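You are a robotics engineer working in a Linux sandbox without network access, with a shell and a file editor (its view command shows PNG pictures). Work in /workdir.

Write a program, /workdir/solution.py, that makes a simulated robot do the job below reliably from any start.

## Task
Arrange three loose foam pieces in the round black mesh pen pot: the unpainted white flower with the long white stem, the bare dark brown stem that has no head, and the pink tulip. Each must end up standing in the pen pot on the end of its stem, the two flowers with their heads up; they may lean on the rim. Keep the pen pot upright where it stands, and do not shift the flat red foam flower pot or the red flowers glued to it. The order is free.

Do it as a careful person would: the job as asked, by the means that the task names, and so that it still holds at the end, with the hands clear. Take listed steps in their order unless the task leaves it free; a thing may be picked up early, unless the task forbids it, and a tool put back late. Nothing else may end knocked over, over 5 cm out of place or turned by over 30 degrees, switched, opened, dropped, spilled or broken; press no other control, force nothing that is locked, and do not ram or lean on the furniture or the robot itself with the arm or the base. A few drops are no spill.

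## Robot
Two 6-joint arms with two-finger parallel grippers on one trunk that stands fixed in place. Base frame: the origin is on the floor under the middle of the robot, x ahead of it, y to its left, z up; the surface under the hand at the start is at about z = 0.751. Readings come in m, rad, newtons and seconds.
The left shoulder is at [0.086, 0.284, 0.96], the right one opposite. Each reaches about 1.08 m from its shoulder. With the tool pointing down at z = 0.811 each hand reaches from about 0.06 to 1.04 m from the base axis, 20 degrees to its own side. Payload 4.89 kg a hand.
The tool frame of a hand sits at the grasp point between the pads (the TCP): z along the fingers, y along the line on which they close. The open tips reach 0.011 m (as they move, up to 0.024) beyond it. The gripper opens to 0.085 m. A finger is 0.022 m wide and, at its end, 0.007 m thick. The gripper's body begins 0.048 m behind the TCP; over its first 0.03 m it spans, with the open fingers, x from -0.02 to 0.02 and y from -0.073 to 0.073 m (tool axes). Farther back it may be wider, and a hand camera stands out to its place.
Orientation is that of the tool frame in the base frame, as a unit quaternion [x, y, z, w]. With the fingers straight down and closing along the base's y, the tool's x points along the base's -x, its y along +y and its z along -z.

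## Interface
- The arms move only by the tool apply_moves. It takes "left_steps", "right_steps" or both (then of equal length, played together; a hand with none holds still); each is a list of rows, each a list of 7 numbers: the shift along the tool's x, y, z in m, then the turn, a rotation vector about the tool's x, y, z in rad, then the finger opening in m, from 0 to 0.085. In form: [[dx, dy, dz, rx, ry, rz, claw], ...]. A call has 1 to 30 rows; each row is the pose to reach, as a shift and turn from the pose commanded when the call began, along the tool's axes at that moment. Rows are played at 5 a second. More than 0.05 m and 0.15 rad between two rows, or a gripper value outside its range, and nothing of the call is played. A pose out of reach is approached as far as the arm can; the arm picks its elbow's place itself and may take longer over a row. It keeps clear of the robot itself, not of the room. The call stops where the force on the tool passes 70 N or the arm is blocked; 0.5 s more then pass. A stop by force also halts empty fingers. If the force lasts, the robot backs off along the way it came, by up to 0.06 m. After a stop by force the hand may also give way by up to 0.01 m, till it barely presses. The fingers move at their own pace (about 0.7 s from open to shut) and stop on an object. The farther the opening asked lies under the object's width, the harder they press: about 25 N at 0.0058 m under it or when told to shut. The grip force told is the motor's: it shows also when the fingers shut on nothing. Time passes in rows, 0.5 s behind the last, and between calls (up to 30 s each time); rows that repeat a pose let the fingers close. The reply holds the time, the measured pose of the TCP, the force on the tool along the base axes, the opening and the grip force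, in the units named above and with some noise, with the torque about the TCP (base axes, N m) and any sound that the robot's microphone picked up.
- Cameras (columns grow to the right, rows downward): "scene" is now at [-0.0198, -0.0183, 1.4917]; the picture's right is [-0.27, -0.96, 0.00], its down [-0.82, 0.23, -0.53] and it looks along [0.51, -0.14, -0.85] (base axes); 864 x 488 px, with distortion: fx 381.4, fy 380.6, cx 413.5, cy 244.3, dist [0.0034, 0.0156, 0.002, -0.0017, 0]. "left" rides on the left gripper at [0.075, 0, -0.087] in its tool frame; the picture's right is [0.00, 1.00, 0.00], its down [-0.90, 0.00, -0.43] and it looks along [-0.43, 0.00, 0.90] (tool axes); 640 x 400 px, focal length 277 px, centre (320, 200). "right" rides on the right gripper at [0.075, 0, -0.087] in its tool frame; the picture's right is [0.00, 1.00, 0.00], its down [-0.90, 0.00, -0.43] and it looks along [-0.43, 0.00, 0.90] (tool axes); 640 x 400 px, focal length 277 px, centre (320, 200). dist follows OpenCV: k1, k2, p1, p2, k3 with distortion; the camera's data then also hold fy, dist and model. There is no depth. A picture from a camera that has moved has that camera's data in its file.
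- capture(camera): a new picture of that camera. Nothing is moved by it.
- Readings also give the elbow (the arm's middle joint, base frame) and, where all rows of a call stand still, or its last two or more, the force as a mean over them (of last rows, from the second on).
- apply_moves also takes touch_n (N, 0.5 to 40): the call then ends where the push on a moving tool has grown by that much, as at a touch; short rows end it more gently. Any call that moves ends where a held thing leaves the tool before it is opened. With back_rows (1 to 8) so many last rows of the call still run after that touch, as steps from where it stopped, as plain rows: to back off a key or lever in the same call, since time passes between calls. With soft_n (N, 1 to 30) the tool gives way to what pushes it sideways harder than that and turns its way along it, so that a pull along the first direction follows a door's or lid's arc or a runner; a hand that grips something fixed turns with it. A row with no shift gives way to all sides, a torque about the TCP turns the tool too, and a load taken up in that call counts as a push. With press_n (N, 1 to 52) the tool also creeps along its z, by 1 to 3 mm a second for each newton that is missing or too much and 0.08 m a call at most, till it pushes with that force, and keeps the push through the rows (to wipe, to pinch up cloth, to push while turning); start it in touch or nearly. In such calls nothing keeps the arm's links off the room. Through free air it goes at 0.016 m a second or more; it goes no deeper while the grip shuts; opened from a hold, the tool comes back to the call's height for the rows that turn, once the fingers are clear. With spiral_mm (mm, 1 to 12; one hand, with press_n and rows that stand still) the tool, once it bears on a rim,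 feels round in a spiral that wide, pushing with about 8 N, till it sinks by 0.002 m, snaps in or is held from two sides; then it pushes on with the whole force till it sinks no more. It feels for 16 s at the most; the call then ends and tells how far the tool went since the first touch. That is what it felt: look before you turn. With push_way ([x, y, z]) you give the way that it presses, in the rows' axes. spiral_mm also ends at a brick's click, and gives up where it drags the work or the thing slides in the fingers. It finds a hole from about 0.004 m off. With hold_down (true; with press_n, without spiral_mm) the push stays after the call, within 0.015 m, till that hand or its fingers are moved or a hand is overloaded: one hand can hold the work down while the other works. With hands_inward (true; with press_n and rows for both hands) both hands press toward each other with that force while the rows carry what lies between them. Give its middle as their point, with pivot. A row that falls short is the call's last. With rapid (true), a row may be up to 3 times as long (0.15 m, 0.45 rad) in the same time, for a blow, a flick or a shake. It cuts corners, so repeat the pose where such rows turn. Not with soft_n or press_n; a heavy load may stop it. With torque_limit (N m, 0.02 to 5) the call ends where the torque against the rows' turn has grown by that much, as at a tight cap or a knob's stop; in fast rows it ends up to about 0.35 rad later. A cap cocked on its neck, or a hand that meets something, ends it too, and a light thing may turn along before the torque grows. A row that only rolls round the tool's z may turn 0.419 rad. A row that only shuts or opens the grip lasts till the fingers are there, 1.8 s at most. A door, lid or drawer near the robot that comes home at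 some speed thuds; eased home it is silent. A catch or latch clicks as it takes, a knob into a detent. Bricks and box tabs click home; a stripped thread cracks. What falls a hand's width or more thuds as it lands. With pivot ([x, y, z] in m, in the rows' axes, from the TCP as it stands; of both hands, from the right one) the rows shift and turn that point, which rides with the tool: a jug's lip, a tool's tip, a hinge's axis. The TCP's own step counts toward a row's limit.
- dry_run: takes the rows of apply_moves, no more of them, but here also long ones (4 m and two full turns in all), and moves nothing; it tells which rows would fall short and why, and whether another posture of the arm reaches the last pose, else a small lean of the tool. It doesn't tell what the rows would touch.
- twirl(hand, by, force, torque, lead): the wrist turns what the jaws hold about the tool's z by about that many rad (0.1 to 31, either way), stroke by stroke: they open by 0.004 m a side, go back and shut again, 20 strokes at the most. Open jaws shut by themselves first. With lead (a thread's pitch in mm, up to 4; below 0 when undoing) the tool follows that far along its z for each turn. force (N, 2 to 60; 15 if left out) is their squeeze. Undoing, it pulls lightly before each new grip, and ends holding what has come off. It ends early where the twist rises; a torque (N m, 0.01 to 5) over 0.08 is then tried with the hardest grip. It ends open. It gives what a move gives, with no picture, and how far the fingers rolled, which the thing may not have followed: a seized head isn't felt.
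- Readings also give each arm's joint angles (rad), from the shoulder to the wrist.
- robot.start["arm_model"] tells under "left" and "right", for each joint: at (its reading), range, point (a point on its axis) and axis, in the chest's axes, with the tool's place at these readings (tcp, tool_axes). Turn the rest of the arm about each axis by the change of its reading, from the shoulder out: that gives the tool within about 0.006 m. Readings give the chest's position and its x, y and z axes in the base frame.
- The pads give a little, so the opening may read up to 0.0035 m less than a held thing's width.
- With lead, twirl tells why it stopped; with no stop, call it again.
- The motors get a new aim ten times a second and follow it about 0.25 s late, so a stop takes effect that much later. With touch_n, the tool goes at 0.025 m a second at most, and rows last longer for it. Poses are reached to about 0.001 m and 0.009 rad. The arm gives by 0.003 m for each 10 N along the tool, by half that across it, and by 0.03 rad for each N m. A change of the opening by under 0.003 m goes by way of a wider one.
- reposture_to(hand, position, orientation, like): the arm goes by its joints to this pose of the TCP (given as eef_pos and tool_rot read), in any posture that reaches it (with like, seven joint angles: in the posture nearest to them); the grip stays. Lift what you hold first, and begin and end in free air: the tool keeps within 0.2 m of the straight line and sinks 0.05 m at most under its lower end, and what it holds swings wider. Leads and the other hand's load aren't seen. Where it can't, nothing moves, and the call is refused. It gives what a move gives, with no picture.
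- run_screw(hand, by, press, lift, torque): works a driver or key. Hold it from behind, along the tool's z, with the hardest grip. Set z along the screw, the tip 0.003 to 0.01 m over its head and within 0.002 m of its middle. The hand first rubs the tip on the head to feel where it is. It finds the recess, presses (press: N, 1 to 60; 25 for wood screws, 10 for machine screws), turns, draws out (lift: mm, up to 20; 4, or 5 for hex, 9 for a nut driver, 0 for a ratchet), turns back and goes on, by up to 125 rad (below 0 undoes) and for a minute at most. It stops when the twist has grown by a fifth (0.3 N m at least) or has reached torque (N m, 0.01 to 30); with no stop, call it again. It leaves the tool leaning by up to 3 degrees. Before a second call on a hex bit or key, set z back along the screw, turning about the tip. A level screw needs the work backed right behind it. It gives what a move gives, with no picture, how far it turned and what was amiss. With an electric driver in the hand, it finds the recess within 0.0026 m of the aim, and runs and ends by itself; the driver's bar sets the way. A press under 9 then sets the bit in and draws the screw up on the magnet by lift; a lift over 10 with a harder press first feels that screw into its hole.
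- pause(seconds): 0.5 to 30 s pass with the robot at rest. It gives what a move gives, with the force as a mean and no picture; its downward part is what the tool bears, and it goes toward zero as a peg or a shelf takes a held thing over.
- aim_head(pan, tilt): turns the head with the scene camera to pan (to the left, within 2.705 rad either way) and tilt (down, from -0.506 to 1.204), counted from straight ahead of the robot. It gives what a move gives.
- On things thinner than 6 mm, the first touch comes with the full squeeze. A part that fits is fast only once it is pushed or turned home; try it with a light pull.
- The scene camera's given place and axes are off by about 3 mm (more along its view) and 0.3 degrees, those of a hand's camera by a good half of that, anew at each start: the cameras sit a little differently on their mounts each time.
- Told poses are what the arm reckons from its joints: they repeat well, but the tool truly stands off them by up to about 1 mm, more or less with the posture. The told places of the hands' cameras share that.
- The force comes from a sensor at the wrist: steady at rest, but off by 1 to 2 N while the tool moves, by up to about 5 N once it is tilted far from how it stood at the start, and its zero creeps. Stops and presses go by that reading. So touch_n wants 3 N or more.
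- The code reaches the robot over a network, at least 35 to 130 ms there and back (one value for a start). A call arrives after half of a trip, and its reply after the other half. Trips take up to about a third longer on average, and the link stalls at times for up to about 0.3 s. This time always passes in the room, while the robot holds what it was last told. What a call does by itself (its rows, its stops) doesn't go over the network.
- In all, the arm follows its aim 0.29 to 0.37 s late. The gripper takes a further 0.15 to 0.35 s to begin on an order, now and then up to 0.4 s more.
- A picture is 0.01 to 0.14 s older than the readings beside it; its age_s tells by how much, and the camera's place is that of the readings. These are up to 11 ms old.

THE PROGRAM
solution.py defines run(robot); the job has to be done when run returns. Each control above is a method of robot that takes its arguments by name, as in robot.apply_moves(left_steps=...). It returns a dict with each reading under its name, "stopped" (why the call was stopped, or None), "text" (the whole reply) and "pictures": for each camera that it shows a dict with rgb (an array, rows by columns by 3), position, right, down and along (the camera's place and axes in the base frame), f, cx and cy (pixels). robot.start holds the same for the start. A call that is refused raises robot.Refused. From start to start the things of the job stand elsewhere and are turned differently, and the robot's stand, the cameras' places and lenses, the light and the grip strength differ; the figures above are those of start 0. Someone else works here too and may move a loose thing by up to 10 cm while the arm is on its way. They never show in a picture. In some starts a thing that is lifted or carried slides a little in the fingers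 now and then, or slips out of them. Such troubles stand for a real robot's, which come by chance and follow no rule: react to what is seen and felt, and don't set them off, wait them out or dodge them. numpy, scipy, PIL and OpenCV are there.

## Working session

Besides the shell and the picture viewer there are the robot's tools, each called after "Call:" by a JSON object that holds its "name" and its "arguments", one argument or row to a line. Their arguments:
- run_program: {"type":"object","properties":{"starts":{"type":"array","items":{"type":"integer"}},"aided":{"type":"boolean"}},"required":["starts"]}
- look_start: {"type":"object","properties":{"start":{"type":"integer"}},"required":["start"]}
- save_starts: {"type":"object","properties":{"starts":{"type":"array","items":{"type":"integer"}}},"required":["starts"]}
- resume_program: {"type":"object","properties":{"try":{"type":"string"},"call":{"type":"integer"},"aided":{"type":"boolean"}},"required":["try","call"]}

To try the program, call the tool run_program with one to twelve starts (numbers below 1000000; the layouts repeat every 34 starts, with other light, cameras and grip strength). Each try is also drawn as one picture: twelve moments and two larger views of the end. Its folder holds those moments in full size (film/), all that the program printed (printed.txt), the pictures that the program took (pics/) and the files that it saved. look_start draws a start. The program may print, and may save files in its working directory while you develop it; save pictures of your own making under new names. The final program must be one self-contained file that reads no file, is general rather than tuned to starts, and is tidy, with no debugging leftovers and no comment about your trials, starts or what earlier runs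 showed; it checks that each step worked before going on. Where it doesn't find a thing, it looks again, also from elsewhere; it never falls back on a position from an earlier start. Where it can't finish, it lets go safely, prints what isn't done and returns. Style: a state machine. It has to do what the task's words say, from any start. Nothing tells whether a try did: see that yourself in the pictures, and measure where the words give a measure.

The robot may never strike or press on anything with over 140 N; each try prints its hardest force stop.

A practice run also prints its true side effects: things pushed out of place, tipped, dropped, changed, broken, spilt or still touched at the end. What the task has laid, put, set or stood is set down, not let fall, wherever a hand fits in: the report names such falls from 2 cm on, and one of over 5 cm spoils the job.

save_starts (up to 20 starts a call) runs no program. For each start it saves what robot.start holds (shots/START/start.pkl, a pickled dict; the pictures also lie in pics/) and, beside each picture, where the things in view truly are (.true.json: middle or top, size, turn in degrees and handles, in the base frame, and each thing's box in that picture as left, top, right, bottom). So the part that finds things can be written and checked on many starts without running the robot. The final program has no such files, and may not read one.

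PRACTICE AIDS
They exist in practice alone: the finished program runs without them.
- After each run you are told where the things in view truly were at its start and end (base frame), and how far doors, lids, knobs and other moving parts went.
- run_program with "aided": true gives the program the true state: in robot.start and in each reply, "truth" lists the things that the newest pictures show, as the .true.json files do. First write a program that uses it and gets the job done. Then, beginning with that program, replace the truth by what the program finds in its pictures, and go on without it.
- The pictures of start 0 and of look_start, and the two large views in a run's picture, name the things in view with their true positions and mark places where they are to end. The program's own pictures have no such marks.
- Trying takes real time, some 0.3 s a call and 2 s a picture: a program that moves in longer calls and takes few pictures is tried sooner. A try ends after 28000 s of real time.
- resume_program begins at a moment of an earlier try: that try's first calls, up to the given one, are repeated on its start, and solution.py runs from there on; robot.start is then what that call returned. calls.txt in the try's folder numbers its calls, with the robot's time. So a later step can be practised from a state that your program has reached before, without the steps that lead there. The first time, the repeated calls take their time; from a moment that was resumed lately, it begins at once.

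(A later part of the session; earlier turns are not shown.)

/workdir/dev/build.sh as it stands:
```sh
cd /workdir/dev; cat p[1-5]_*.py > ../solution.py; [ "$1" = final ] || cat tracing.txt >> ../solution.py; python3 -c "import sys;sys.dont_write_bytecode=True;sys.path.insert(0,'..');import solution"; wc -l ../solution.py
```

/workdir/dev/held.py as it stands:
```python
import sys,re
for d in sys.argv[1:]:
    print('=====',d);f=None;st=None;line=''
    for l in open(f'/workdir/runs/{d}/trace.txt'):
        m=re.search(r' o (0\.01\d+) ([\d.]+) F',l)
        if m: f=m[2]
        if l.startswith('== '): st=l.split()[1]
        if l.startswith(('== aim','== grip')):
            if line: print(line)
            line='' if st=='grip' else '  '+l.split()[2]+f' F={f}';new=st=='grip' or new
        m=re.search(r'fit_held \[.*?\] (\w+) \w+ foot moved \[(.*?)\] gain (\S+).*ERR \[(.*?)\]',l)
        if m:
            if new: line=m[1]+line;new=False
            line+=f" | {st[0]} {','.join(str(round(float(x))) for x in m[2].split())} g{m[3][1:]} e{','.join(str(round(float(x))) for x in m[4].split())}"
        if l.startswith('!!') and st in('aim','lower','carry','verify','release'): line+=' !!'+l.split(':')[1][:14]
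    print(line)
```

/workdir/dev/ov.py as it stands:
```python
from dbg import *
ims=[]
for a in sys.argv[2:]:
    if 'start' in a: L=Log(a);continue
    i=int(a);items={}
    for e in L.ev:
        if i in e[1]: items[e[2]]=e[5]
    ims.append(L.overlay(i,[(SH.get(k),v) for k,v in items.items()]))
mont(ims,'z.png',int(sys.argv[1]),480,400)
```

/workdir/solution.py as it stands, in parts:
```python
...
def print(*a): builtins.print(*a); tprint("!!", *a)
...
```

Call:
{"name": "run_program", "arguments": {
  "starts": [34,5,7,10,13,14,18,20,22,23,25,26],
  "aided": true
}}

```text
start 34: the program ran to its end; ended at 1131 s after 282 calls; force stops 0; side effects: spare stem on the floor; spare stem was dropped, not set down; picture: runs/012_start34/film.png
truly, at the start (base frame, m): unpainted foam flower middle [0.502, -0.309, 0.755], turned -6.0 degrees; foam stem middle [0.439, 0.358, 0.755], turned 1.0 degrees; foam tulip middle [0.698, 0.004, 0.799], turned 89.0 degrees; foam offcut middle [0.679, 0.351, 0.819], turned 96.0 degrees; foam offcut middle [0.704, 0.328, 0.81], turned 144.0 degrees; foam offcut middle [0.722, 0.228, 0.823], turned 94.0 degrees; foam offcut middle [0.778, 0.357, 0.828], turned 121.0 degrees; foam offcut middle [0.731, 0.222, 0.806], turned 67.0 degrees; foam offcut middle [0.678, 0.233, 0.789], turned 2.0 degrees; foam offcut middle [0.78, 0.338, 0.806], turned 101.0 degrees; foam scrap middle [0.74, 0.407, 0.793], turned 102.0 degrees; foam offcut middle [0.692, 0.417, 0.786], turned 65.0 degrees; foam bar middle [0.731, 0.428, 0.795], turned 29.0 degrees; foam offcut middle [0.792, 0.348, 0.79], turned 55.0 degrees; foam leaf middle [0.806, 0.26, 0.786], turned 177.0 degrees; unpainted foam leaf middle [0.86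, 0.248, 0.8], turned 15.0 degrees
truly, at the end (base frame, m): unpainted foam flower middle [0.299, 0.056, 0.892], turned 45.0 degrees; pen pot top [0.359, 0.1, 0.754], turned 79.0 degrees; foam stem middle [0.091, 0.301, 0.005], turned 163.0 degrees; foam tulip middle [0.445, 0.117, 0.892], turned 8.0 degrees
truly, parts that move: wooden box lid turns from 0 (shut) to 100 (open) degrees: -0 at the start, -0 to -0 on the way, -0 at the end
AIM (brown stem): it does not show clearly in the fingers
CARRY (brown stem): it slipped out of the fingers
VERIFY (brown stem): it is not seen standing in the pot
INSPECT (brown stem): a closer look does not show it there
INSPECT (brown stem): a closer look does not show it there
INSPECT (brown stem): a closer look does not show it there
INSPECT (brown stem): a closer look does not show it there
INSPECT (brown stem): a closer look does not show it there
SEARCH (brown stem): it is not to be seen on the table
VERIFY (brown stem): it is not seen standing in the pot
Not done. Not seen standing in the pen pot: brown stem.

start 5: the program ran to its end; ended at 311 s after 123 calls; force stops 0; side effects: none; picture: runs/012_start5/film.png
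truly, at the start (base frame, m): unpainted foam flower middle [0.422, -0.194, 0.755], turned -140.0 degrees; pen pot top [0.509, 0.066, 0.754], turned 89.0 degrees; foam stem middle [0.439, 0.183, 0.755], turned -162.0 degrees; foam tulip middle [0.698, -0.046, 0.799], turned 89.0 degrees; foam offcut middle [0.679, 0.301, 0.819], turned 96.0 degrees; foam offcut middle [0.722, 0.178, 0.823], turned 94.0 degrees; foam offcut middle [0.704, 0.278, 0.81], turned 144.0 degrees; foam offcut middle [0.678, 0.183, 0.789], turned 2.0 degrees; foam flower middle [0.811, -0.174, 0.791], turned 90.0 degrees; foam offcut middle [0.731, 0.172, 0.806], turned 67.0 degrees; foam flower middle [0.854, -0.213, 0.791], turned 90.0 degrees; pen pot middle [0.509, 0.066, 0.799], turned 89.0 degrees; wooden box lid middle [0.7, -0.476, 0.819], turned to -0.0 degrees (shut 0.0, open 100.0); foam offcut middle [0.778, 0.307, 0.828], turned 121.0 degrees; foam flower middle [0.809, -0.096, 0.791], turned 90.0 degrees; foam offcut middle [0.692, 0.367, 0.786], turned 65.0 degrees
truly, at the end (base frame, m): unpainted foam flower middle [0.438, 0.07, 0.895], turned 6.0 degrees; pen pot top [0.508, 0.063, 0.754], turned 88.0 degrees; foam stem middle [0.542, 0.077, 0.846], turned -167.0 degrees; foam tulip middle [0.593, 0.076, 0.891], turned 13.0 degrees
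truly, parts that move: wooden box lid turns from 0 (shut) to 100 (open) degrees: -0 at the start, -0 to -0 on the way, -0 at the end
All three pieces stand in the pen pot.

start 7: the program ran to its end; ended at 352 s after 132 calls; force stops 0; side effects: none; picture: runs/012_start7/film.png
truly, at the start (base frame, m): unpainted foam flower middle [0.342, -0.351, 0.755], turned -174.0 degrees; foam stem middle [0.296, 0.34, 0.755], turned -67.0 degrees; foam tulip middle [0.648, -0.046, 0.799], turned 89.0 degrees; foam offcut middle [0.672, 0.179, 0.823], turned 94.0 degrees; wooden box lid middle [0.65, -0.476, 0.819], turned to -0.0 degrees (shut 0.0, open 100.0); foam offcut middle [0.628, 0.183, 0.789], turned 3.0 degrees; foam offcut middle [0.681, 0.172, 0.806], turned 67.0 degrees; foam offcut middle [0.629, 0.301, 0.819], turned 96.0 degrees; foam flower middle [0.761, -0.173, 0.791], turned 90.0 degrees; foam offcut middle [0.654, 0.279, 0.81], turned 144.0 degrees; wooden box middle [0.65, -0.476, 0.781], turned 85.0 degrees; foam flower middle [0.805, -0.213, 0.791], turned 90.0 degrees; foam offcut middle [0.728, 0.307, 0.828], turned 121.0 degrees; foam flower middle [0.759, -0.095, 0.791], turned 90.0 degrees; foam offcut middle [0.73, 0.288, 0.806], turned 101.0 degrees; foam flower middle [0.785, 0.034, 0.791], turned 90.0 degrees
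truly, at the end (base frame, m): unpainted foam flower middle [0.231, 0.031, 0.897], turned 81.0 degrees; pen pot top [0.282, 0.074, 0.754], turned -160.0 degrees; foam stem middle [0.274, 0.11, 0.846], turned 94.0 degrees; foam tulip middle [0.283, 0.16, 0.891], turned 93.0 degrees
truly, parts that move: wooden box lid turns from 0 (shut) to 100 (open) degrees: -0 at the start, -0 to -0 on the way, -0 at the end
AIM (pink tulip): there is no way into the pot from here
All three pieces stand in the pen pot.

start 10: the program ran to its end; ended at 363 s after 130 calls; force stops 0; side effects: none; picture: runs/012_start10/film.png
truly, at the start (base frame, m): unpainted foam flower middle [0.441, -0.34, 0.755], turned -179.0 degrees; pen pot top [0.529, 0.068, 0.754], turned 62.0 degrees; foam stem middle [0.379, 0.302, 0.755], turned 54.0 degrees; foam tulip middle [0.698, -0.046, 0.799], turned 89.0 degrees; foam offcut middle [0.722, 0.179, 0.823], turned 94.0 degrees; foam offcut middle [0.679, 0.301, 0.819], turned 96.0 degrees; foam offcut middle [0.704, 0.279, 0.81], turned 144.0 degrees; foam offcut middle [0.778, 0.307, 0.828], turned 121.0 degrees; foam offcut middle [0.731, 0.172, 0.806], turned 67.0 degrees; foam offcut middle [0.678, 0.183, 0.789], turned 3.0 degrees; foam offcut middle [0.78, 0.288, 0.806], turned 101.0 degrees; wooden box lid middle [0.7, -0.476, 0.819], turned to -0.0 degrees (shut 0.0, open 100.0); foam offcut middle [0.792, 0.298, 0.79], turned 55.0 degrees; foam leaf middle [0.806, 0.21, 0.786], turned 177.0 degrees; foam scrap middle [0.739, 0.357, 0.793], turned 102.0 degrees; foam bar middle [0.731, 0.378, 0.795], turned 29.0 degrees
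truly, at the end (base frame, m): unpainted foam flower middle [0.455, 0.075, 0.89], turned 0.0 degrees; pen pot top [0.529, 0.068, 0.754], turned 62.0 degrees; foam stem middle [0.565, 0.068, 0.846], turned 180.0 degrees; foam tulip middle [0.612, 0.052, 0.895], turned -5.0 degrees
truly, parts that move: wooden box lid turns from 0 (shut) to 100 (open) degrees: -0 at the start, -0 to -0 on the way, -0 at the end
All three pieces stand in the pen pot.

start 13: the program ran to its end; ended at 322 s after 122 calls; force stops 0; side effects: none; picture: runs/012_start13/film.png
truly, at the start (base frame, m): unpainted foam flower middle [0.41, -0.352, 0.755], turned -19.0 degrees; foam stem middle [0.351, 0.262, 0.755], turned -117.0 degrees; foam tulip middle [0.648, -0.096, 0.799], turned 89.0 degrees; foam offcut middle [0.672, 0.129, 0.823], turned 94.0 degrees; foam offcut middle [0.681, 0.122, 0.806], turned 67.0 degrees; foam offcut middle [0.629, 0.251, 0.819], turned 96.0 degrees; foam offcut middle [0.654, 0.229, 0.81], turned 144.0 degrees; foam offcut middle [0.728, 0.257, 0.828], turned 121.0 degrees; foam offcut middle [0.628, 0.133, 0.789], turned 3.0 degrees; foam offcut middle [0.73, 0.238, 0.806], turned 101.0 degrees; foam leaf middle [0.756, 0.16, 0.786], turned 177.0 degrees; foam leaf middle [0.747, 0.067, 0.785], turned 126.0 degrees; foam offcut middle [0.742, 0.248, 0.79], turned 55.0 degrees; wooden box lid middle [0.65, -0.526, 0.819], turned to -0.0 degrees (shut 0.0, open 100.0); unpainted foam leaf middle [0.81, 0.148, 0.8], turned 15.0 degrees; foam scrap middle [0.689, 0.307, 0.793], turned 102.0 degrees
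truly, at the end (base frame, m): unpainted foam flower middle [0.253, -0.038, 0.896], turned 83.0 degrees; pen pot top [0.31, -0.007, 0.754], turned -92.0 degrees; foam stem middle [0.34, 0.013, 0.847], turned 27.0 degrees; foam tulip middle [0.392, 0.016, 0.894], turned 14.0 degrees
truly, parts that move: wooden box lid turns from 0 (shut) to 100 (open) degrees: -0 at the start, -0 to -0 on the way, -0 at the end
All three pieces stand in the pen pot.

start 14: the program ran to its end; ended at 355 s after 139 calls; force stops 0; side effects: none; picture: runs/012_start14/film.png
truly, at the start (base frame, m): unpainted foam flower middle [0.462, -0.352, 0.755], turned 158.0 degrees; pen pot top [0.408, 0.161, 0.754], turned 176.0 degrees; foam stem middle [0.382, 0.452, 0.755], turned 106.0 degrees; foam tulip middle [0.748, -0.046, 0.799], turned 89.0 degrees; foam offcut middle [0.729, 0.301, 0.819], turned 96.0 degrees; foam offcut middle [0.754, 0.278, 0.81], turned 144.0 degrees; foam offcut middle [0.772, 0.178, 0.823], turned 94.0 degrees; foam offcut middle [0.728, 0.183, 0.789], turned 2.0 degrees; foam offcut middle [0.742, 0.367, 0.786], turned 65.0 degrees; foam offcut middle [0.781, 0.172, 0.806], turned 67.0 degrees; foam offcut middle [0.828, 0.307, 0.828], turned 121.0 degrees; foam bar middle [0.781, 0.378, 0.795], turned 29.0 degrees; foam scrap middle [0.79, 0.357, 0.793], turned 102.0 degrees; pen pot middle [0.408, 0.161, 0.799], turned 176.0 degrees; foam offcut middle [0.83, 0.288, 0.806], turned 101.0 degrees; foam flower middle [0.859, -0.096, 0.791], turned 90.0 degrees
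truly, at the end (base frame, m): unpainted foam flower middle [0.343, 0.178, 0.899], turned 7.0 degrees; pen pot top [0.408, 0.161, 0.754], turned 176.0 degrees; foam stem middle [0.444, 0.155, 0.846], turned 162.0 degrees; foam tulip middle [0.487, 0.129, 0.891], turned -18.0 degrees
truly, parts that move: wooden box lid turns from 0 (shut) to 100 (open) degrees: -0 at the start, -0 to -0 on the way, -0 at the end
GRIP (pink tulip): the right arm stopped short (stopped in row 9 (right hand): the force on the tool changed by as much as was asked; the commanded pose now lies on the row's line, as far along as the tool got)
All three pieces stand in the pen pot.

start 18: the program ran to its end; ended at 329 s after 122 calls; force stops 0; side effects: none; picture: runs/012_start18/film.png
truly, at the start (base frame, m): unpainted foam flower middle [0.403, -0.43, 0.755], turned 4.0 degrees; foam stem middle [0.372, 0.232, 0.755], turned -142.0 degrees; foam tulip middle [0.698, -0.096, 0.799], turned 89.0 degrees; foam offcut middle [0.679, 0.251, 0.819], turned 96.0 degrees; foam offcut middle [0.704, 0.228, 0.81], turned 144.0 degrees; foam offcut middle [0.778, 0.257, 0.828], turned 121.0 degrees; foam offcut middle [0.722, 0.128, 0.823], turned 94.0 degrees; foam offcut middle [0.78, 0.238, 0.806], turned 101.0 degrees; foam offcut middle [0.731, 0.122, 0.806], turned 67.0 degrees; foam offcut middle [0.678, 0.133, 0.789], turned 2.0 degrees; foam scrap middle [0.74, 0.307, 0.793], turned 102.0 degrees; foam bar middle [0.731, 0.328, 0.795], turned 29.0 degrees; foam offcut middle [0.692, 0.317, 0.786], turned 65.0 degrees; foam offcut middle [0.792, 0.248, 0.79], turned 55.0 degrees; foam leaf middle [0.806, 0.16, 0.786], turned 177.0 degrees; unpainted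 foam leaf middle [0.86, 0.148, 0.8], turned 15.0 degrees
truly, at the end (base frame, m): unpainted foam flower middle [0.256, 0.06, 0.897], turned 8.0 degrees; pen pot top [0.326, 0.045, 0.754], turned 54.0 degrees; foam stem middle [0.362, 0.038, 0.847], turned 159.0 degrees; foam tulip middle [0.404, 0.01, 0.891], turned -21.0 degrees
truly, parts that move: wooden box lid turns from 0 (shut) to 100 (open) degrees: -0 at the start, -0 to -0 on the way, -0 at the end
All three pieces stand in the pen pot.

start 20: the program ran to its end; ended at 297 s after 121 calls; force stops 0; side effects: none; picture: runs/012_start20/film.png
truly, at the start (base frame, m): unpainted foam flower middle [0.432, -0.408, 0.755], turned -7.0 degrees; pen pot top [0.435, 0.204, 0.754], turned -50.0 degrees; foam stem middle [0.376, 0.47, 0.755], turned 10.0 degrees; foam tulip middle [0.648, -0.046, 0.799], turned 89.0 degrees; foam flower middle [0.761, -0.174, 0.791], turned 90.0 degrees; foam flower middle [0.759, -0.096, 0.791], turned 90.0 degrees; foam offcut middle [0.629, 0.301, 0.819], turned 96.0 degrees; foam offcut middle [0.642, 0.367, 0.786], turned 65.0 degrees; foam bar middle [0.681, 0.378, 0.795], turned 29.0 degrees; foam flower middle [0.756, -0.017, 0.791], turned 90.0 degrees; foam offcut middle [0.728, 0.307, 0.828], turned 121.0 degrees; foam offcut middle [0.654, 0.278, 0.81], turned 144.0 degrees; foam scrap middle [0.69, 0.357, 0.793], turned 102.0 degrees; foam flower middle [0.804, -0.213, 0.791], turned 90.0 degrees; foam offcut middle [0.73, 0.288, 0.806], turned 101.0 degrees; foam sheet offcut middle [0.624, 0.531, 0.766], turned 102.0 degrees
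truly, at the end (base frame, m): unpainted foam flower middle [0.361, 0.215, 0.89], turned -7.0 degrees; pen pot top [0.435, 0.204, 0.754], turned -50.0 degrees; foam stem middle [0.401, 0.217, 0.846], turned 159.0 degrees; foam tulip middle [0.513, 0.177, 0.895], turned -24.0 degrees
truly, parts that move: wooden box lid turns from 0 (shut) to 100 (open) degrees: -0 at the start, -0 to -0 on the way, -0 at the end; lighter child lock slides from 0 (shut) to 6 (open) mm: -0 at the start, -0 to -0 on the way, -0 at the end
All three pieces stand in the pen pot.

start 22: the program ran to its end; ended at 304 s after 123 calls; force stops 0; side effects: none; picture: runs/012_start22/film.png
truly, at the start (base frame, m): unpainted foam flower middle [0.367, -0.243, 0.755], turned 28.0 degrees; pen pot top [0.514, 0.221, 0.754], turned -92.0 degrees; foam stem middle [0.326, 0.299, 0.755], turned 78.0 degrees; foam tulip middle [0.698, -0.046, 0.799], turned 89.0 degrees; foam offcut middle [0.679, 0.301, 0.819], turned 96.0 degrees; foam offcut middle [0.704, 0.278, 0.81], turned 144.0 degrees; foam offcut middle [0.778, 0.307, 0.828], turned 121.0 degrees; foam offcut middle [0.692, 0.367, 0.786], turned 65.0 degrees; foam bar middle [0.731, 0.378, 0.795], turned 29.0 degrees; foam scrap middle [0.74, 0.357, 0.793], turned 102.0 degrees; foam offcut middle [0.722, 0.178, 0.823], turned 94.0 degrees; foam offcut middle [0.78, 0.288, 0.806], turned 101.0 degrees; pen pot middle [0.514, 0.221, 0.799], turned -92.0 degrees; foam offcut middle [0.678, 0.183, 0.789], turned 2.0 degrees; foam offcut middle [0.792, 0.298, 0.79], turned 55.0 degrees; foam offcut middle [0.731, 0.172, 0.806], turned 67.0 degrees
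truly, at the end (base frame, m): unpainted foam flower middle [0.448, 0.24, 0.898], turned -2.0 degrees; pen pot top [0.514, 0.221, 0.754], turned -92.0 degrees; foam stem middle [0.55, 0.217, 0.846], turned 164.0 degrees; foam tulip middle [0.594, 0.192, 0.891], turned -16.0 degrees
truly, parts that move: wooden box lid turns from 0 (shut) to 100 (open) degrees: -0 at the start, -0 to -0 on the way, -0 at the end
All three pieces stand in the pen pot.

start 23: the program ran to its end; ended at 465 s after 170 calls; force stops 0; side effects: none; picture: runs/012_start23/film.png
truly, at the start (base frame, m): unpainted foam flower middle [0.42, -0.381, 0.755], turned 63.0 degrees; pen pot top [0.381, -0.001, 0.754], turned -174.0 degrees; foam stem middle [0.439, 0.408, 0.755], turned 94.0 degrees; foam tulip middle [0.698, -0.096, 0.799], turned 89.0 degrees; foam offcut middle [0.679, 0.251, 0.819], turned 96.0 degrees; foam offcut middle [0.778, 0.257, 0.828], turned 121.0 degrees; foam offcut middle [0.704, 0.228, 0.81], turned 144.0 degrees; foam scrap middle [0.74, 0.307, 0.793], turned 102.0 degrees; foam offcut middle [0.78, 0.238, 0.806], turned 101.0 degrees; foam bar middle [0.731, 0.328, 0.795], turned 29.0 degrees; foam offcut middle [0.692, 0.317, 0.786], turned 65.0 degrees; foam offcut middle [0.722, 0.128, 0.823], turned 94.0 degrees; foam offcut middle [0.792, 0.248, 0.79], turned 55.0 degrees; foam offcut middle [0.731, 0.122, 0.806], turned 67.0 degrees; foam offcut middle [0.678, 0.133, 0.789], turned 2.0 degrees; foam leaf middle [0.806, 0.16, 0.786], turned 177.0 degrees
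truly, at the end (base frame, m): unpainted foam flower middle [0.449, -0.032, 0.893], turned 172.0 degrees; pen pot top [0.381, -0.001, 0.754], turned -174.0 degrees; foam stem middle [0.407, -0.028, 0.848], turned 150.0 degrees; foam tulip middle [0.307, 0.044, 0.891], turned 145.0 degrees
truly, parts that move: wooden box lid turns from 0 (shut) to 100 (open) degrees: -0 at the start, -0 to -0 on the way, -0 at the end
APPROACH (brown stem): it has been moved
AIM (pink tulip): there is no way into the pot from here
CARRY (pink tulip): there is no way into the pot with this grip
CARRY (white flower): the right arm has no clear way
All three pieces stand in the pen pot.

start 25: the program ran to its end; ended at 326 s after 122 calls; force stops 0; side effects: none; picture: runs/012_start25/film.png
truly, at the start (base frame, m): unpainted foam flower middle [0.35, -0.362, 0.755], turned -172.0 degrees; pen pot top [0.501, 0.1, 0.754], turned -98.0 degrees; foam stem middle [0.418, 0.299, 0.755], turned -121.0 degrees; foam tulip middle [0.698, -0.046, 0.799], turned 89.0 degrees; pen pot middle [0.501, 0.1, 0.799], turned -98.0 degrees; foam offcut middle [0.679, 0.301, 0.819], turned 96.0 degrees; foam offcut middle [0.722, 0.178, 0.823], turned 94.0 degrees; foam offcut middle [0.678, 0.183, 0.789], turned 2.0 degrees; foam offcut middle [0.704, 0.278, 0.81], turned 144.0 degrees; foam flower middle [0.811, -0.174, 0.791], turned 90.0 degrees; foam offcut middle [0.731, 0.172, 0.806], turned 67.0 degrees; wooden box lid middle [0.7, -0.476, 0.819], turned to -0.0 degrees (shut 0.0, open 100.0); foam flower middle [0.854, -0.213, 0.791], turned 90.0 degrees; foam flower middle [0.809, -0.096, 0.791], turned 90.0 degrees; foam offcut middle [0.778, 0.307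, 0.828], turned 121.0 degrees; foam offcut middle [0.692, 0.367, 0.786], turned 65.0 degrees
truly, at the end (base frame, m): unpainted foam flower middle [0.428, 0.086, 0.893], turned 6.0 degrees; pen pot top [0.501, 0.1, 0.754], turned -98.0 degrees; foam stem middle [0.537, 0.098, 0.846], turned 175.0 degrees; foam tulip middle [0.581, 0.072, 0.896], turned -21.0 degrees
truly, parts that move: wooden box lid turns from 0 (shut) to 100 (open) degrees: -0 at the start, -0 to -0 on the way, -0 at the end
All three pieces stand in the pen pot.

start 26: the program ran to its end; ended at 308 s after 120 calls; force stops 0; side effects: none; picture: runs/012_start26/film.png
truly, at the start (base frame, m): unpainted foam flower middle [0.403, -0.216, 0.755], turned 114.0 degrees; pen pot top [0.381, 0.064, 0.754], turned 48.0 degrees; foam stem middle [0.453, 0.402, 0.755], turned 61.0 degrees; foam tulip middle [0.698, -0.046, 0.799], turned 89.0 degrees; foam offcut middle [0.679, 0.301, 0.819], turned 96.0 degrees; foam offcut middle [0.692, 0.367, 0.786], turned 65.0 degrees; foam bar middle [0.731, 0.378, 0.795], turned 29.0 degrees; foam offcut middle [0.704, 0.278, 0.81], turned 144.0 degrees; foam scrap middle [0.74, 0.357, 0.793], turned 102.0 degrees; foam offcut middle [0.778, 0.307, 0.828], turned 121.0 degrees; foam offcut middle [0.78, 0.288, 0.806], turned 101.0 degrees; foam offcut middle [0.792, 0.298, 0.79], turned 55.0 degrees; foam offcut middle [0.722, 0.178, 0.823], turned 94.0 degrees; foam sheet offcut middle [0.674, 0.531, 0.766], turned 102.0 degrees; foam flower middle [0.809, -0.096, 0.791], turned 90.0 degrees; hot glue stick middle [0.844, 0.381, 0.785], turned 121.0 degrees
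truly, at the end (base frame, m): unpainted foam flower middle [0.331, 0.013, 0.896], turned 47.0 degrees; pen pot top [0.381, 0.064, 0.754], turned 48.0 degrees; foam stem middle [0.413, 0.082, 0.849], turned -167.0 degrees; foam tulip middle [0.468, 0.072, 0.891], turned 4.0 degrees
truly, parts that move: wooden box lid turns from 0 (shut) to 100 (open) degrees: -0 at the start, -0 to -0 on the way, -0 at the end
All three pieces stand in the pen pot.
```

```bash
cd /workdir/dev; cp ../solution.py sol_012.py; awk '/== grip/{n++} n==1' ../runs/012_start34/trace.txt | head -26 | sed -E 's/ +/ /g; s/([^0-9])0\.([0-9])/\1.\2/g; s/ q \[[^]]*\]//' | cut -c1-260; grep -m1 -B3 " plan " ../runs/012_start34/trace.txt | grep -E "plan|ERR" | cut -c1-200; ids=$(grep -m1 fit_held ../runs/012_start34/trace.txt | grep -oE "\[[0-9, ]+\]" | head -1 | tr -d '[],'); python3 ov.py 3 012_start34 $ids
```

```text
== grip t=57.9 cpu=29
 #20 l 9 [.4945, .3632, .7778] o .0288 .0 F [.2, .6, -.6] 
 #21 l 3 [.4945, .3632, .7779] o .0151 10.9 F [.5, 1.8, -.1] 
 #22 l 3 [.4945, .3632, .7779] o .0151 16.0 F [.6, 1.0, .0] 
 #23 l 12 [.4934, .3632, .9094] o .0151 16.0 F [.1, .5, -.4] 
== carry t=67.6 cpu=29
 #24 l 23 [.372, .1537, 1.0422] o .0148 16.5 F [5.4, -1.2, -.8] 
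 #25 l 4 [.36, .1209, 1.048] o .0148 16.5 F [4.1, -2.3, -1.0] 
== aim t=75.2 cpu=29
 #26 r 12 [.4077, .0226, .998] o .0853 .1 F [-.2, -.6, -.5] 
 #28 r 9 [.3383, .0258, 1.0341] o .0853 .1 F [-1.0, .5, -.2] stopped in row 7 (left hand): the held thing left the tool; the commanded pose is now the measured one 
 #29 r 4 [.3249, .0429, 1.0364] o .0853 .1 F [-.1, -1.0, .2] 
 #31 r 10 [.4286, .0497, 1.0024] o .0853 .0 F [-.9, -.5, -.6] 
 find_pot_near [30, 32] [.359 .099 .75 ] [.549 .531] ERR [ .5 -.6]
 fit_held [30, 32, 33] brown stem foot moved [-22. -36.1 12.1] gain .23>.40 at [.338 .09 1.001] ax [.01 .27 .96] n [ .49 .84 -.23] ERR [ 247.2 -211.5 995.8] [[.81, nan, .29, .25], [.46, nan, .26, nan], [nan, nan, .4, .32]] 1.2s
 plan left tilt .25 A1 st .06 score 26.3 way 164 lean at [.321 .11 .848]
!! AIM (brown stem): it does not show clearly in the fingers
== recover t=85.0 cpu=31
== carry t=85.0 cpu=31
 #34 r 20 [.3799, -.323, 1.2339] o .0853 .0 F [-.4, -.5, -1.0] 
 #35 l 2 [.3693, .1187, 1.0482] o .0112 .1 F [4.2, -2.5, -.6] 
!! CARRY (brown stem): it slipped out of the fingers
== recover t=92.4 cpu=31
== survey t=92.4 cpu=31
 #36 l 15 [.3795, .3242, 1.2333] o .0112 .0 F [.4, .9, -.4] 
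 #37 l 3 [.3794, .3242, 1.2332] o .0853 .1 F [.4, .1, .2] 
     at [0.438 0.354 0.755] ax [ 1.   -0.02  0.  ] n [-0.  0.  1.] ERR [-0.8 -4.   0. ] [ nan 0.63 0.46 0.4 ]
    plan left tilt 0.25 A1 st 0.06 score 26.1 way 161 lean at [0.321 0.107 0.849]
```

View /workdir/dev/z.png

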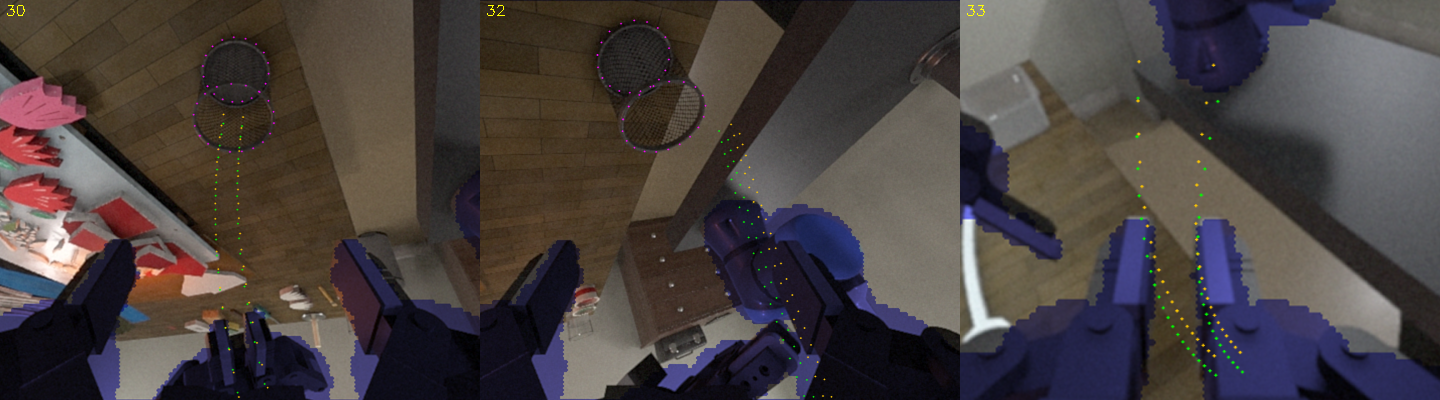

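```bash
cd /workdir; printf 'def run(robot):\n    for c in ("left", "right", "scene"):\n        robot.capture(camera=c)\n' > solution.py
```

```text
(no output)
```

Call:
{"name": "resume_program", "arguments": {
  "try": "012_start34",
  "call": 26
}}

```text
start 34: the program ran to its end; ended at 79 s after 3 calls; force stops 0; side effects: spare stem is still touched; picture: runs/013_start34/film.png
truly, at the start (base frame, m): unpainted foam flower middle [0.502, -0.309, 0.755], turned -6.0 degrees; foam stem middle [0.439, 0.358, 0.755], turned 1.0 degrees; foam tulip middle [0.698, 0.004, 0.799], turned 89.0 degrees; foam offcut middle [0.679, 0.351, 0.819], turned 96.0 degrees; foam offcut middle [0.704, 0.328, 0.81], turned 144.0 degrees; foam offcut middle [0.722, 0.228, 0.823], turned 94.0 degrees; foam offcut middle [0.778, 0.357, 0.828], turned 121.0 degrees; foam offcut middle [0.731, 0.222, 0.806], turned 67.0 degrees; foam offcut middle [0.678, 0.233, 0.789], turned 2.0 degrees; foam offcut middle [0.78, 0.338, 0.806], turned 101.0 degrees; foam scrap middle [0.74, 0.407, 0.793], turned 102.0 degrees; foam offcut middle [0.692, 0.417, 0.786], turned 65.0 degrees; foam bar middle [0.731, 0.428, 0.795], turned 29.0 degrees; foam offcut middle [0.792, 0.348, 0.79], turned 55.0 degrees; foam leaf middle [0.806, 0.26, 0.786], turned 177.0 degrees; unpainted foam leaf middle [0.86, 0.248, 0.8], turned 15.0 degrees
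truly, at the end (base frame, m): unpainted foam flower middle [0.502, -0.309, 0.755], turned -6.0 degrees; foam stem middle [0.315, 0.059, 1.027], turned 56.0 degrees; foam tulip middle [0.698, 0.004, 0.799], turned 89.0 degrees; pen pot middle [0.359, 0.1, 0.799], turned 79.0 degrees; foam flower middle [0.806, 0.033, 0.791], turned 90.0 degrees; foam flower middle [0.809, -0.046, 0.791], turned 90.0 degrees; foam offcut middle [0.678, 0.233, 0.789], turned 2.0 degrees; foam offcut middle [0.722, 0.228, 0.823], turned 94.0 degrees; foam offcut middle [0.731, 0.222, 0.806], turned 67.0 degrees; foam flower middle [0.811, -0.124, 0.791], turned 90.0 degrees; foam flower middle [0.835, 0.084, 0.791], turned 90.0 degrees
truly, parts that move: wooden box lid turns from 0 (shut) to 100 (open) degrees: -0 at the start, -0 to -0 on the way, -0 at the end
```

```bash
cd /workdir/dev; bash build.sh; python3 -c "
import cv2,glob,numpy as np
fs=sorted(glob.glob('../runs/013_start34/pics/*.png'))[-3:];print(fs)
cv2.imwrite('z.png',np.hstack([cv2.resize(cv2.imread(f),(560,350)) for f in fs[:2]]))"
```

```text
1596 ../solution.py
['../runs/013_start34/pics/035_left.png', '../runs/013_start34/pics/036_right.png', '../runs/013_start34/pics/037_scene.png']
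```

View /workdir/dev/z.png

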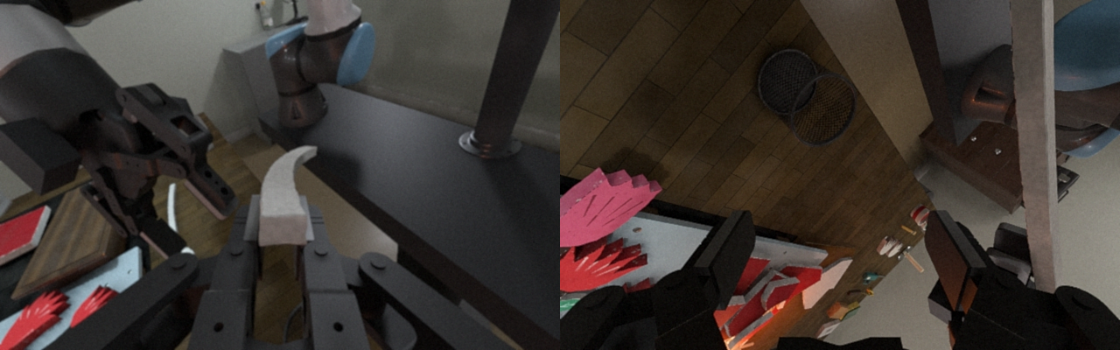

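```bash
cd /workdir/dev; g(){ sed -E 's/ +/ /g; s/([^0-9])0\.([0-9])/\1.\2/g' | cut -c1-175; }; grep -B5 "GRIP (pink" ../runs/012_start14/trace.txt | g | grep -v "^==";  for s in 7 23; do grep -E "plan |!!|fit_held \[[0-9]+, [0-9]+, " ../runs/012_start$s/trace.txt | g | cut -c1-100; done; python3 held.py 012_start{5,7,10,13,14,18,20,22,23,25,26} | grep -v == | sed -E 's/ t=\S+//; s/ g\S+ e\S+//g; s/ \| l.*//' | tr '\n' ';'
```

```text
 at [ .748 -.047 .795] ax [-1. .04 .04] n [.05 .46 .89] ERR [-.3 -.6 -3.7] [.64 nan .62 .42]
 plan right tilt .60 A0 st -.018 score 23.2 way 345 lean at [.472 .122 .91 ]
 #58 r 9 [.7621, -.0541, .8261] o .0307 .1 F [-1.5, 1.7, .3] q [.518, .927, .0, 1.321, 2.532, 2.313, -2.686] stopped in row 9 (right hand): the force on the tool changed by as
!! GRIP (pink tulip): the right arm stopped short (stopped in row 9 (right hand): the force on the tool changed by as much as was asked; the commanded pose now lies on the row
 plan left tilt .40 A1 st .06 score 25.7 way 132 lean at [.254 .101 .848]
 fit_held [26, 28, 29] brown stem foot moved [-.5 -6.6 -2.3] gain .53>.88 at [.283 .076 .99 ] ax [-.
 plan left tilt .44 A1 st .06 score 25.7 way 133 lean at [.256 .105 .848]
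 plan right tilt .60 A0 st -.018 score 22.1 way -6 lean at [.349 .084 .916]
 fit_held [63, 65, 66] pink tulip foot moved [-16.9 -39.5 3.8] gain .52>.85 at [.316 .084 1.054] ax 
 plan right tilt .33 A0 st -.018 score 23.7 way -17 lean at [.355 .067 .91 ]
!! AIM (pink tulip): there is no way into the pot from here
 fit_held [70, 73, 74] pink tulip foot moved [-1.7 2. 1. ] gain .68>.73 at [.326 .088 1.058] ax [ 0.
 plan right tilt .34 A0 st -.018 score 17.1 way 108 lean at [.3 .144 .918]
 plan right tilt .75 A0 st .03 score 20.2 way 225 lean at [.253 .015 .906]
 fit_held [110, 112, 113] white flower foot moved [1.6 3.2 .3] gain .80>.85 at [.291 .044 1.047] ax 
 plan right tilt .76 A0 st .03 score 19.5 way 230 lean at [.228 .04 .908]
!! All three pieces stand in the pen pot.
 plan left tilt .45 A0 st -.06 score 25.9 way 332 lean at [ .412 -.024 .849]
!! APPROACH (brown stem): it has been moved
 plan left tilt .45 A0 st -.06 score 25.9 way 328 lean at [ .415 -.019 .848]
 fit_held [40, 42, 43] brown stem foot moved [-5.7 1.8 -1.9] gain .49>.83 at [ .383 -.003 .991] ax [
 plan left tilt .45 A0 st -.06 score 26.2 way 335 lean at [ .415 -.017 .848]
 plan left tilt .45 A0 st -.018 score 21.2 way 165 lean at [.318 .039 .912]
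 fit_held [78, 80, 81] pink tulip foot moved [17.2 30.8 6.7] gain .44>.78 at [.356 .023 1.055] ax [-
 plan left tilt .23 A0 st -.018 score 22.6 way 176 lean at [.315 .033 .914]
!! AIM (pink tulip): there is no way into the pot from here
!! CARRY (pink tulip): there is no way into the pot with this grip
 plan left tilt .25 A1 st -.018 score 22.0 way 164 lean at [.325 .046 .915]
 fit_held [108, 110, 111] pink tulip foot moved [12.1 9.9 -1.3] gain .38>.78 at [.368 .027 1.055] ax
 plan left tilt .16 A1 st -.018 score 22.5 way 161 lean at [.326 .049 .914]
 plan right tilt .40 A1 st -.005 score 10.8 way 307 lean at [ .438 -.024 .911]
!! CARRY (white flower): the right arm has no clear way
 fit_held [144, 147, 148] white flower foot moved [-3.6 -3. -4.1] gain .38>.70 at [ .412 -.001 1.042
 plan right tilt .42 A1 st -.005 score 11.3 way 308 lean at [ .438 -.027 .91 ]
!! All three pieces stand in the pen pot.
brown  F=14.7 | a -1,-3,-1;pink  F=14.6 | a 0,-3,-2;white  F=15.9 | a 9,-8,-2;brown  F=12.0 | a 0,-7,-2;pink  F=10.3 | a -17,-40,4 !! there is no w;  F=10.1 | a -2,2,1;white  F=10.6 | a 2,3,0;brown  F=17.7 | a -2,1,-1;pink  F=18.5 | a -4,1,0;white  F=14.7 | a 6,3,-1;brown  F=16.0 | a -14,25,1;pink  F=14.6 | a 0,-8,1;white  F=17.4 | a 7,2,-9;brown  F=15.8 | a -4,1,-4;pink  F=14.6 | a -6,-9,1;white  F=19.5 | a 8,-1,-2;brown  F=13.3 | a 0,2,-3;pink  F=10.0 | a -4,-3,-1;white  F=11.4 | a 5,2,1;brown  F=10.7 | a 6,0,-4;pink  F=14.1 | a -2,0,-2;white  F=11.1 | a 5,-2,-1;brown  F=11.9 | a -4,0,-1;pink  F=14.1 | a -1,-2,1;white  F=12.4 | a 7,-1,-1;brown  F=17.6 | a -6,2,-2;pink  F=15.7 | a 17,31,7 !! there is no w !! there is no w;pink  F=15.6 | a 12,10,-1; !! the right arm;white  F=17.1 | a -4,-3,-4;brown  F=10.0 | a -3,1,0;pink  F=8.2 | a -2,-2,0;white  F=8.3 | a 4,2,-1;brown  F=12.2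 | a 3,-7,-22;pink  F=11.6 | a -5,-6,0;white  F=11.8 | a 7,3,0;
```

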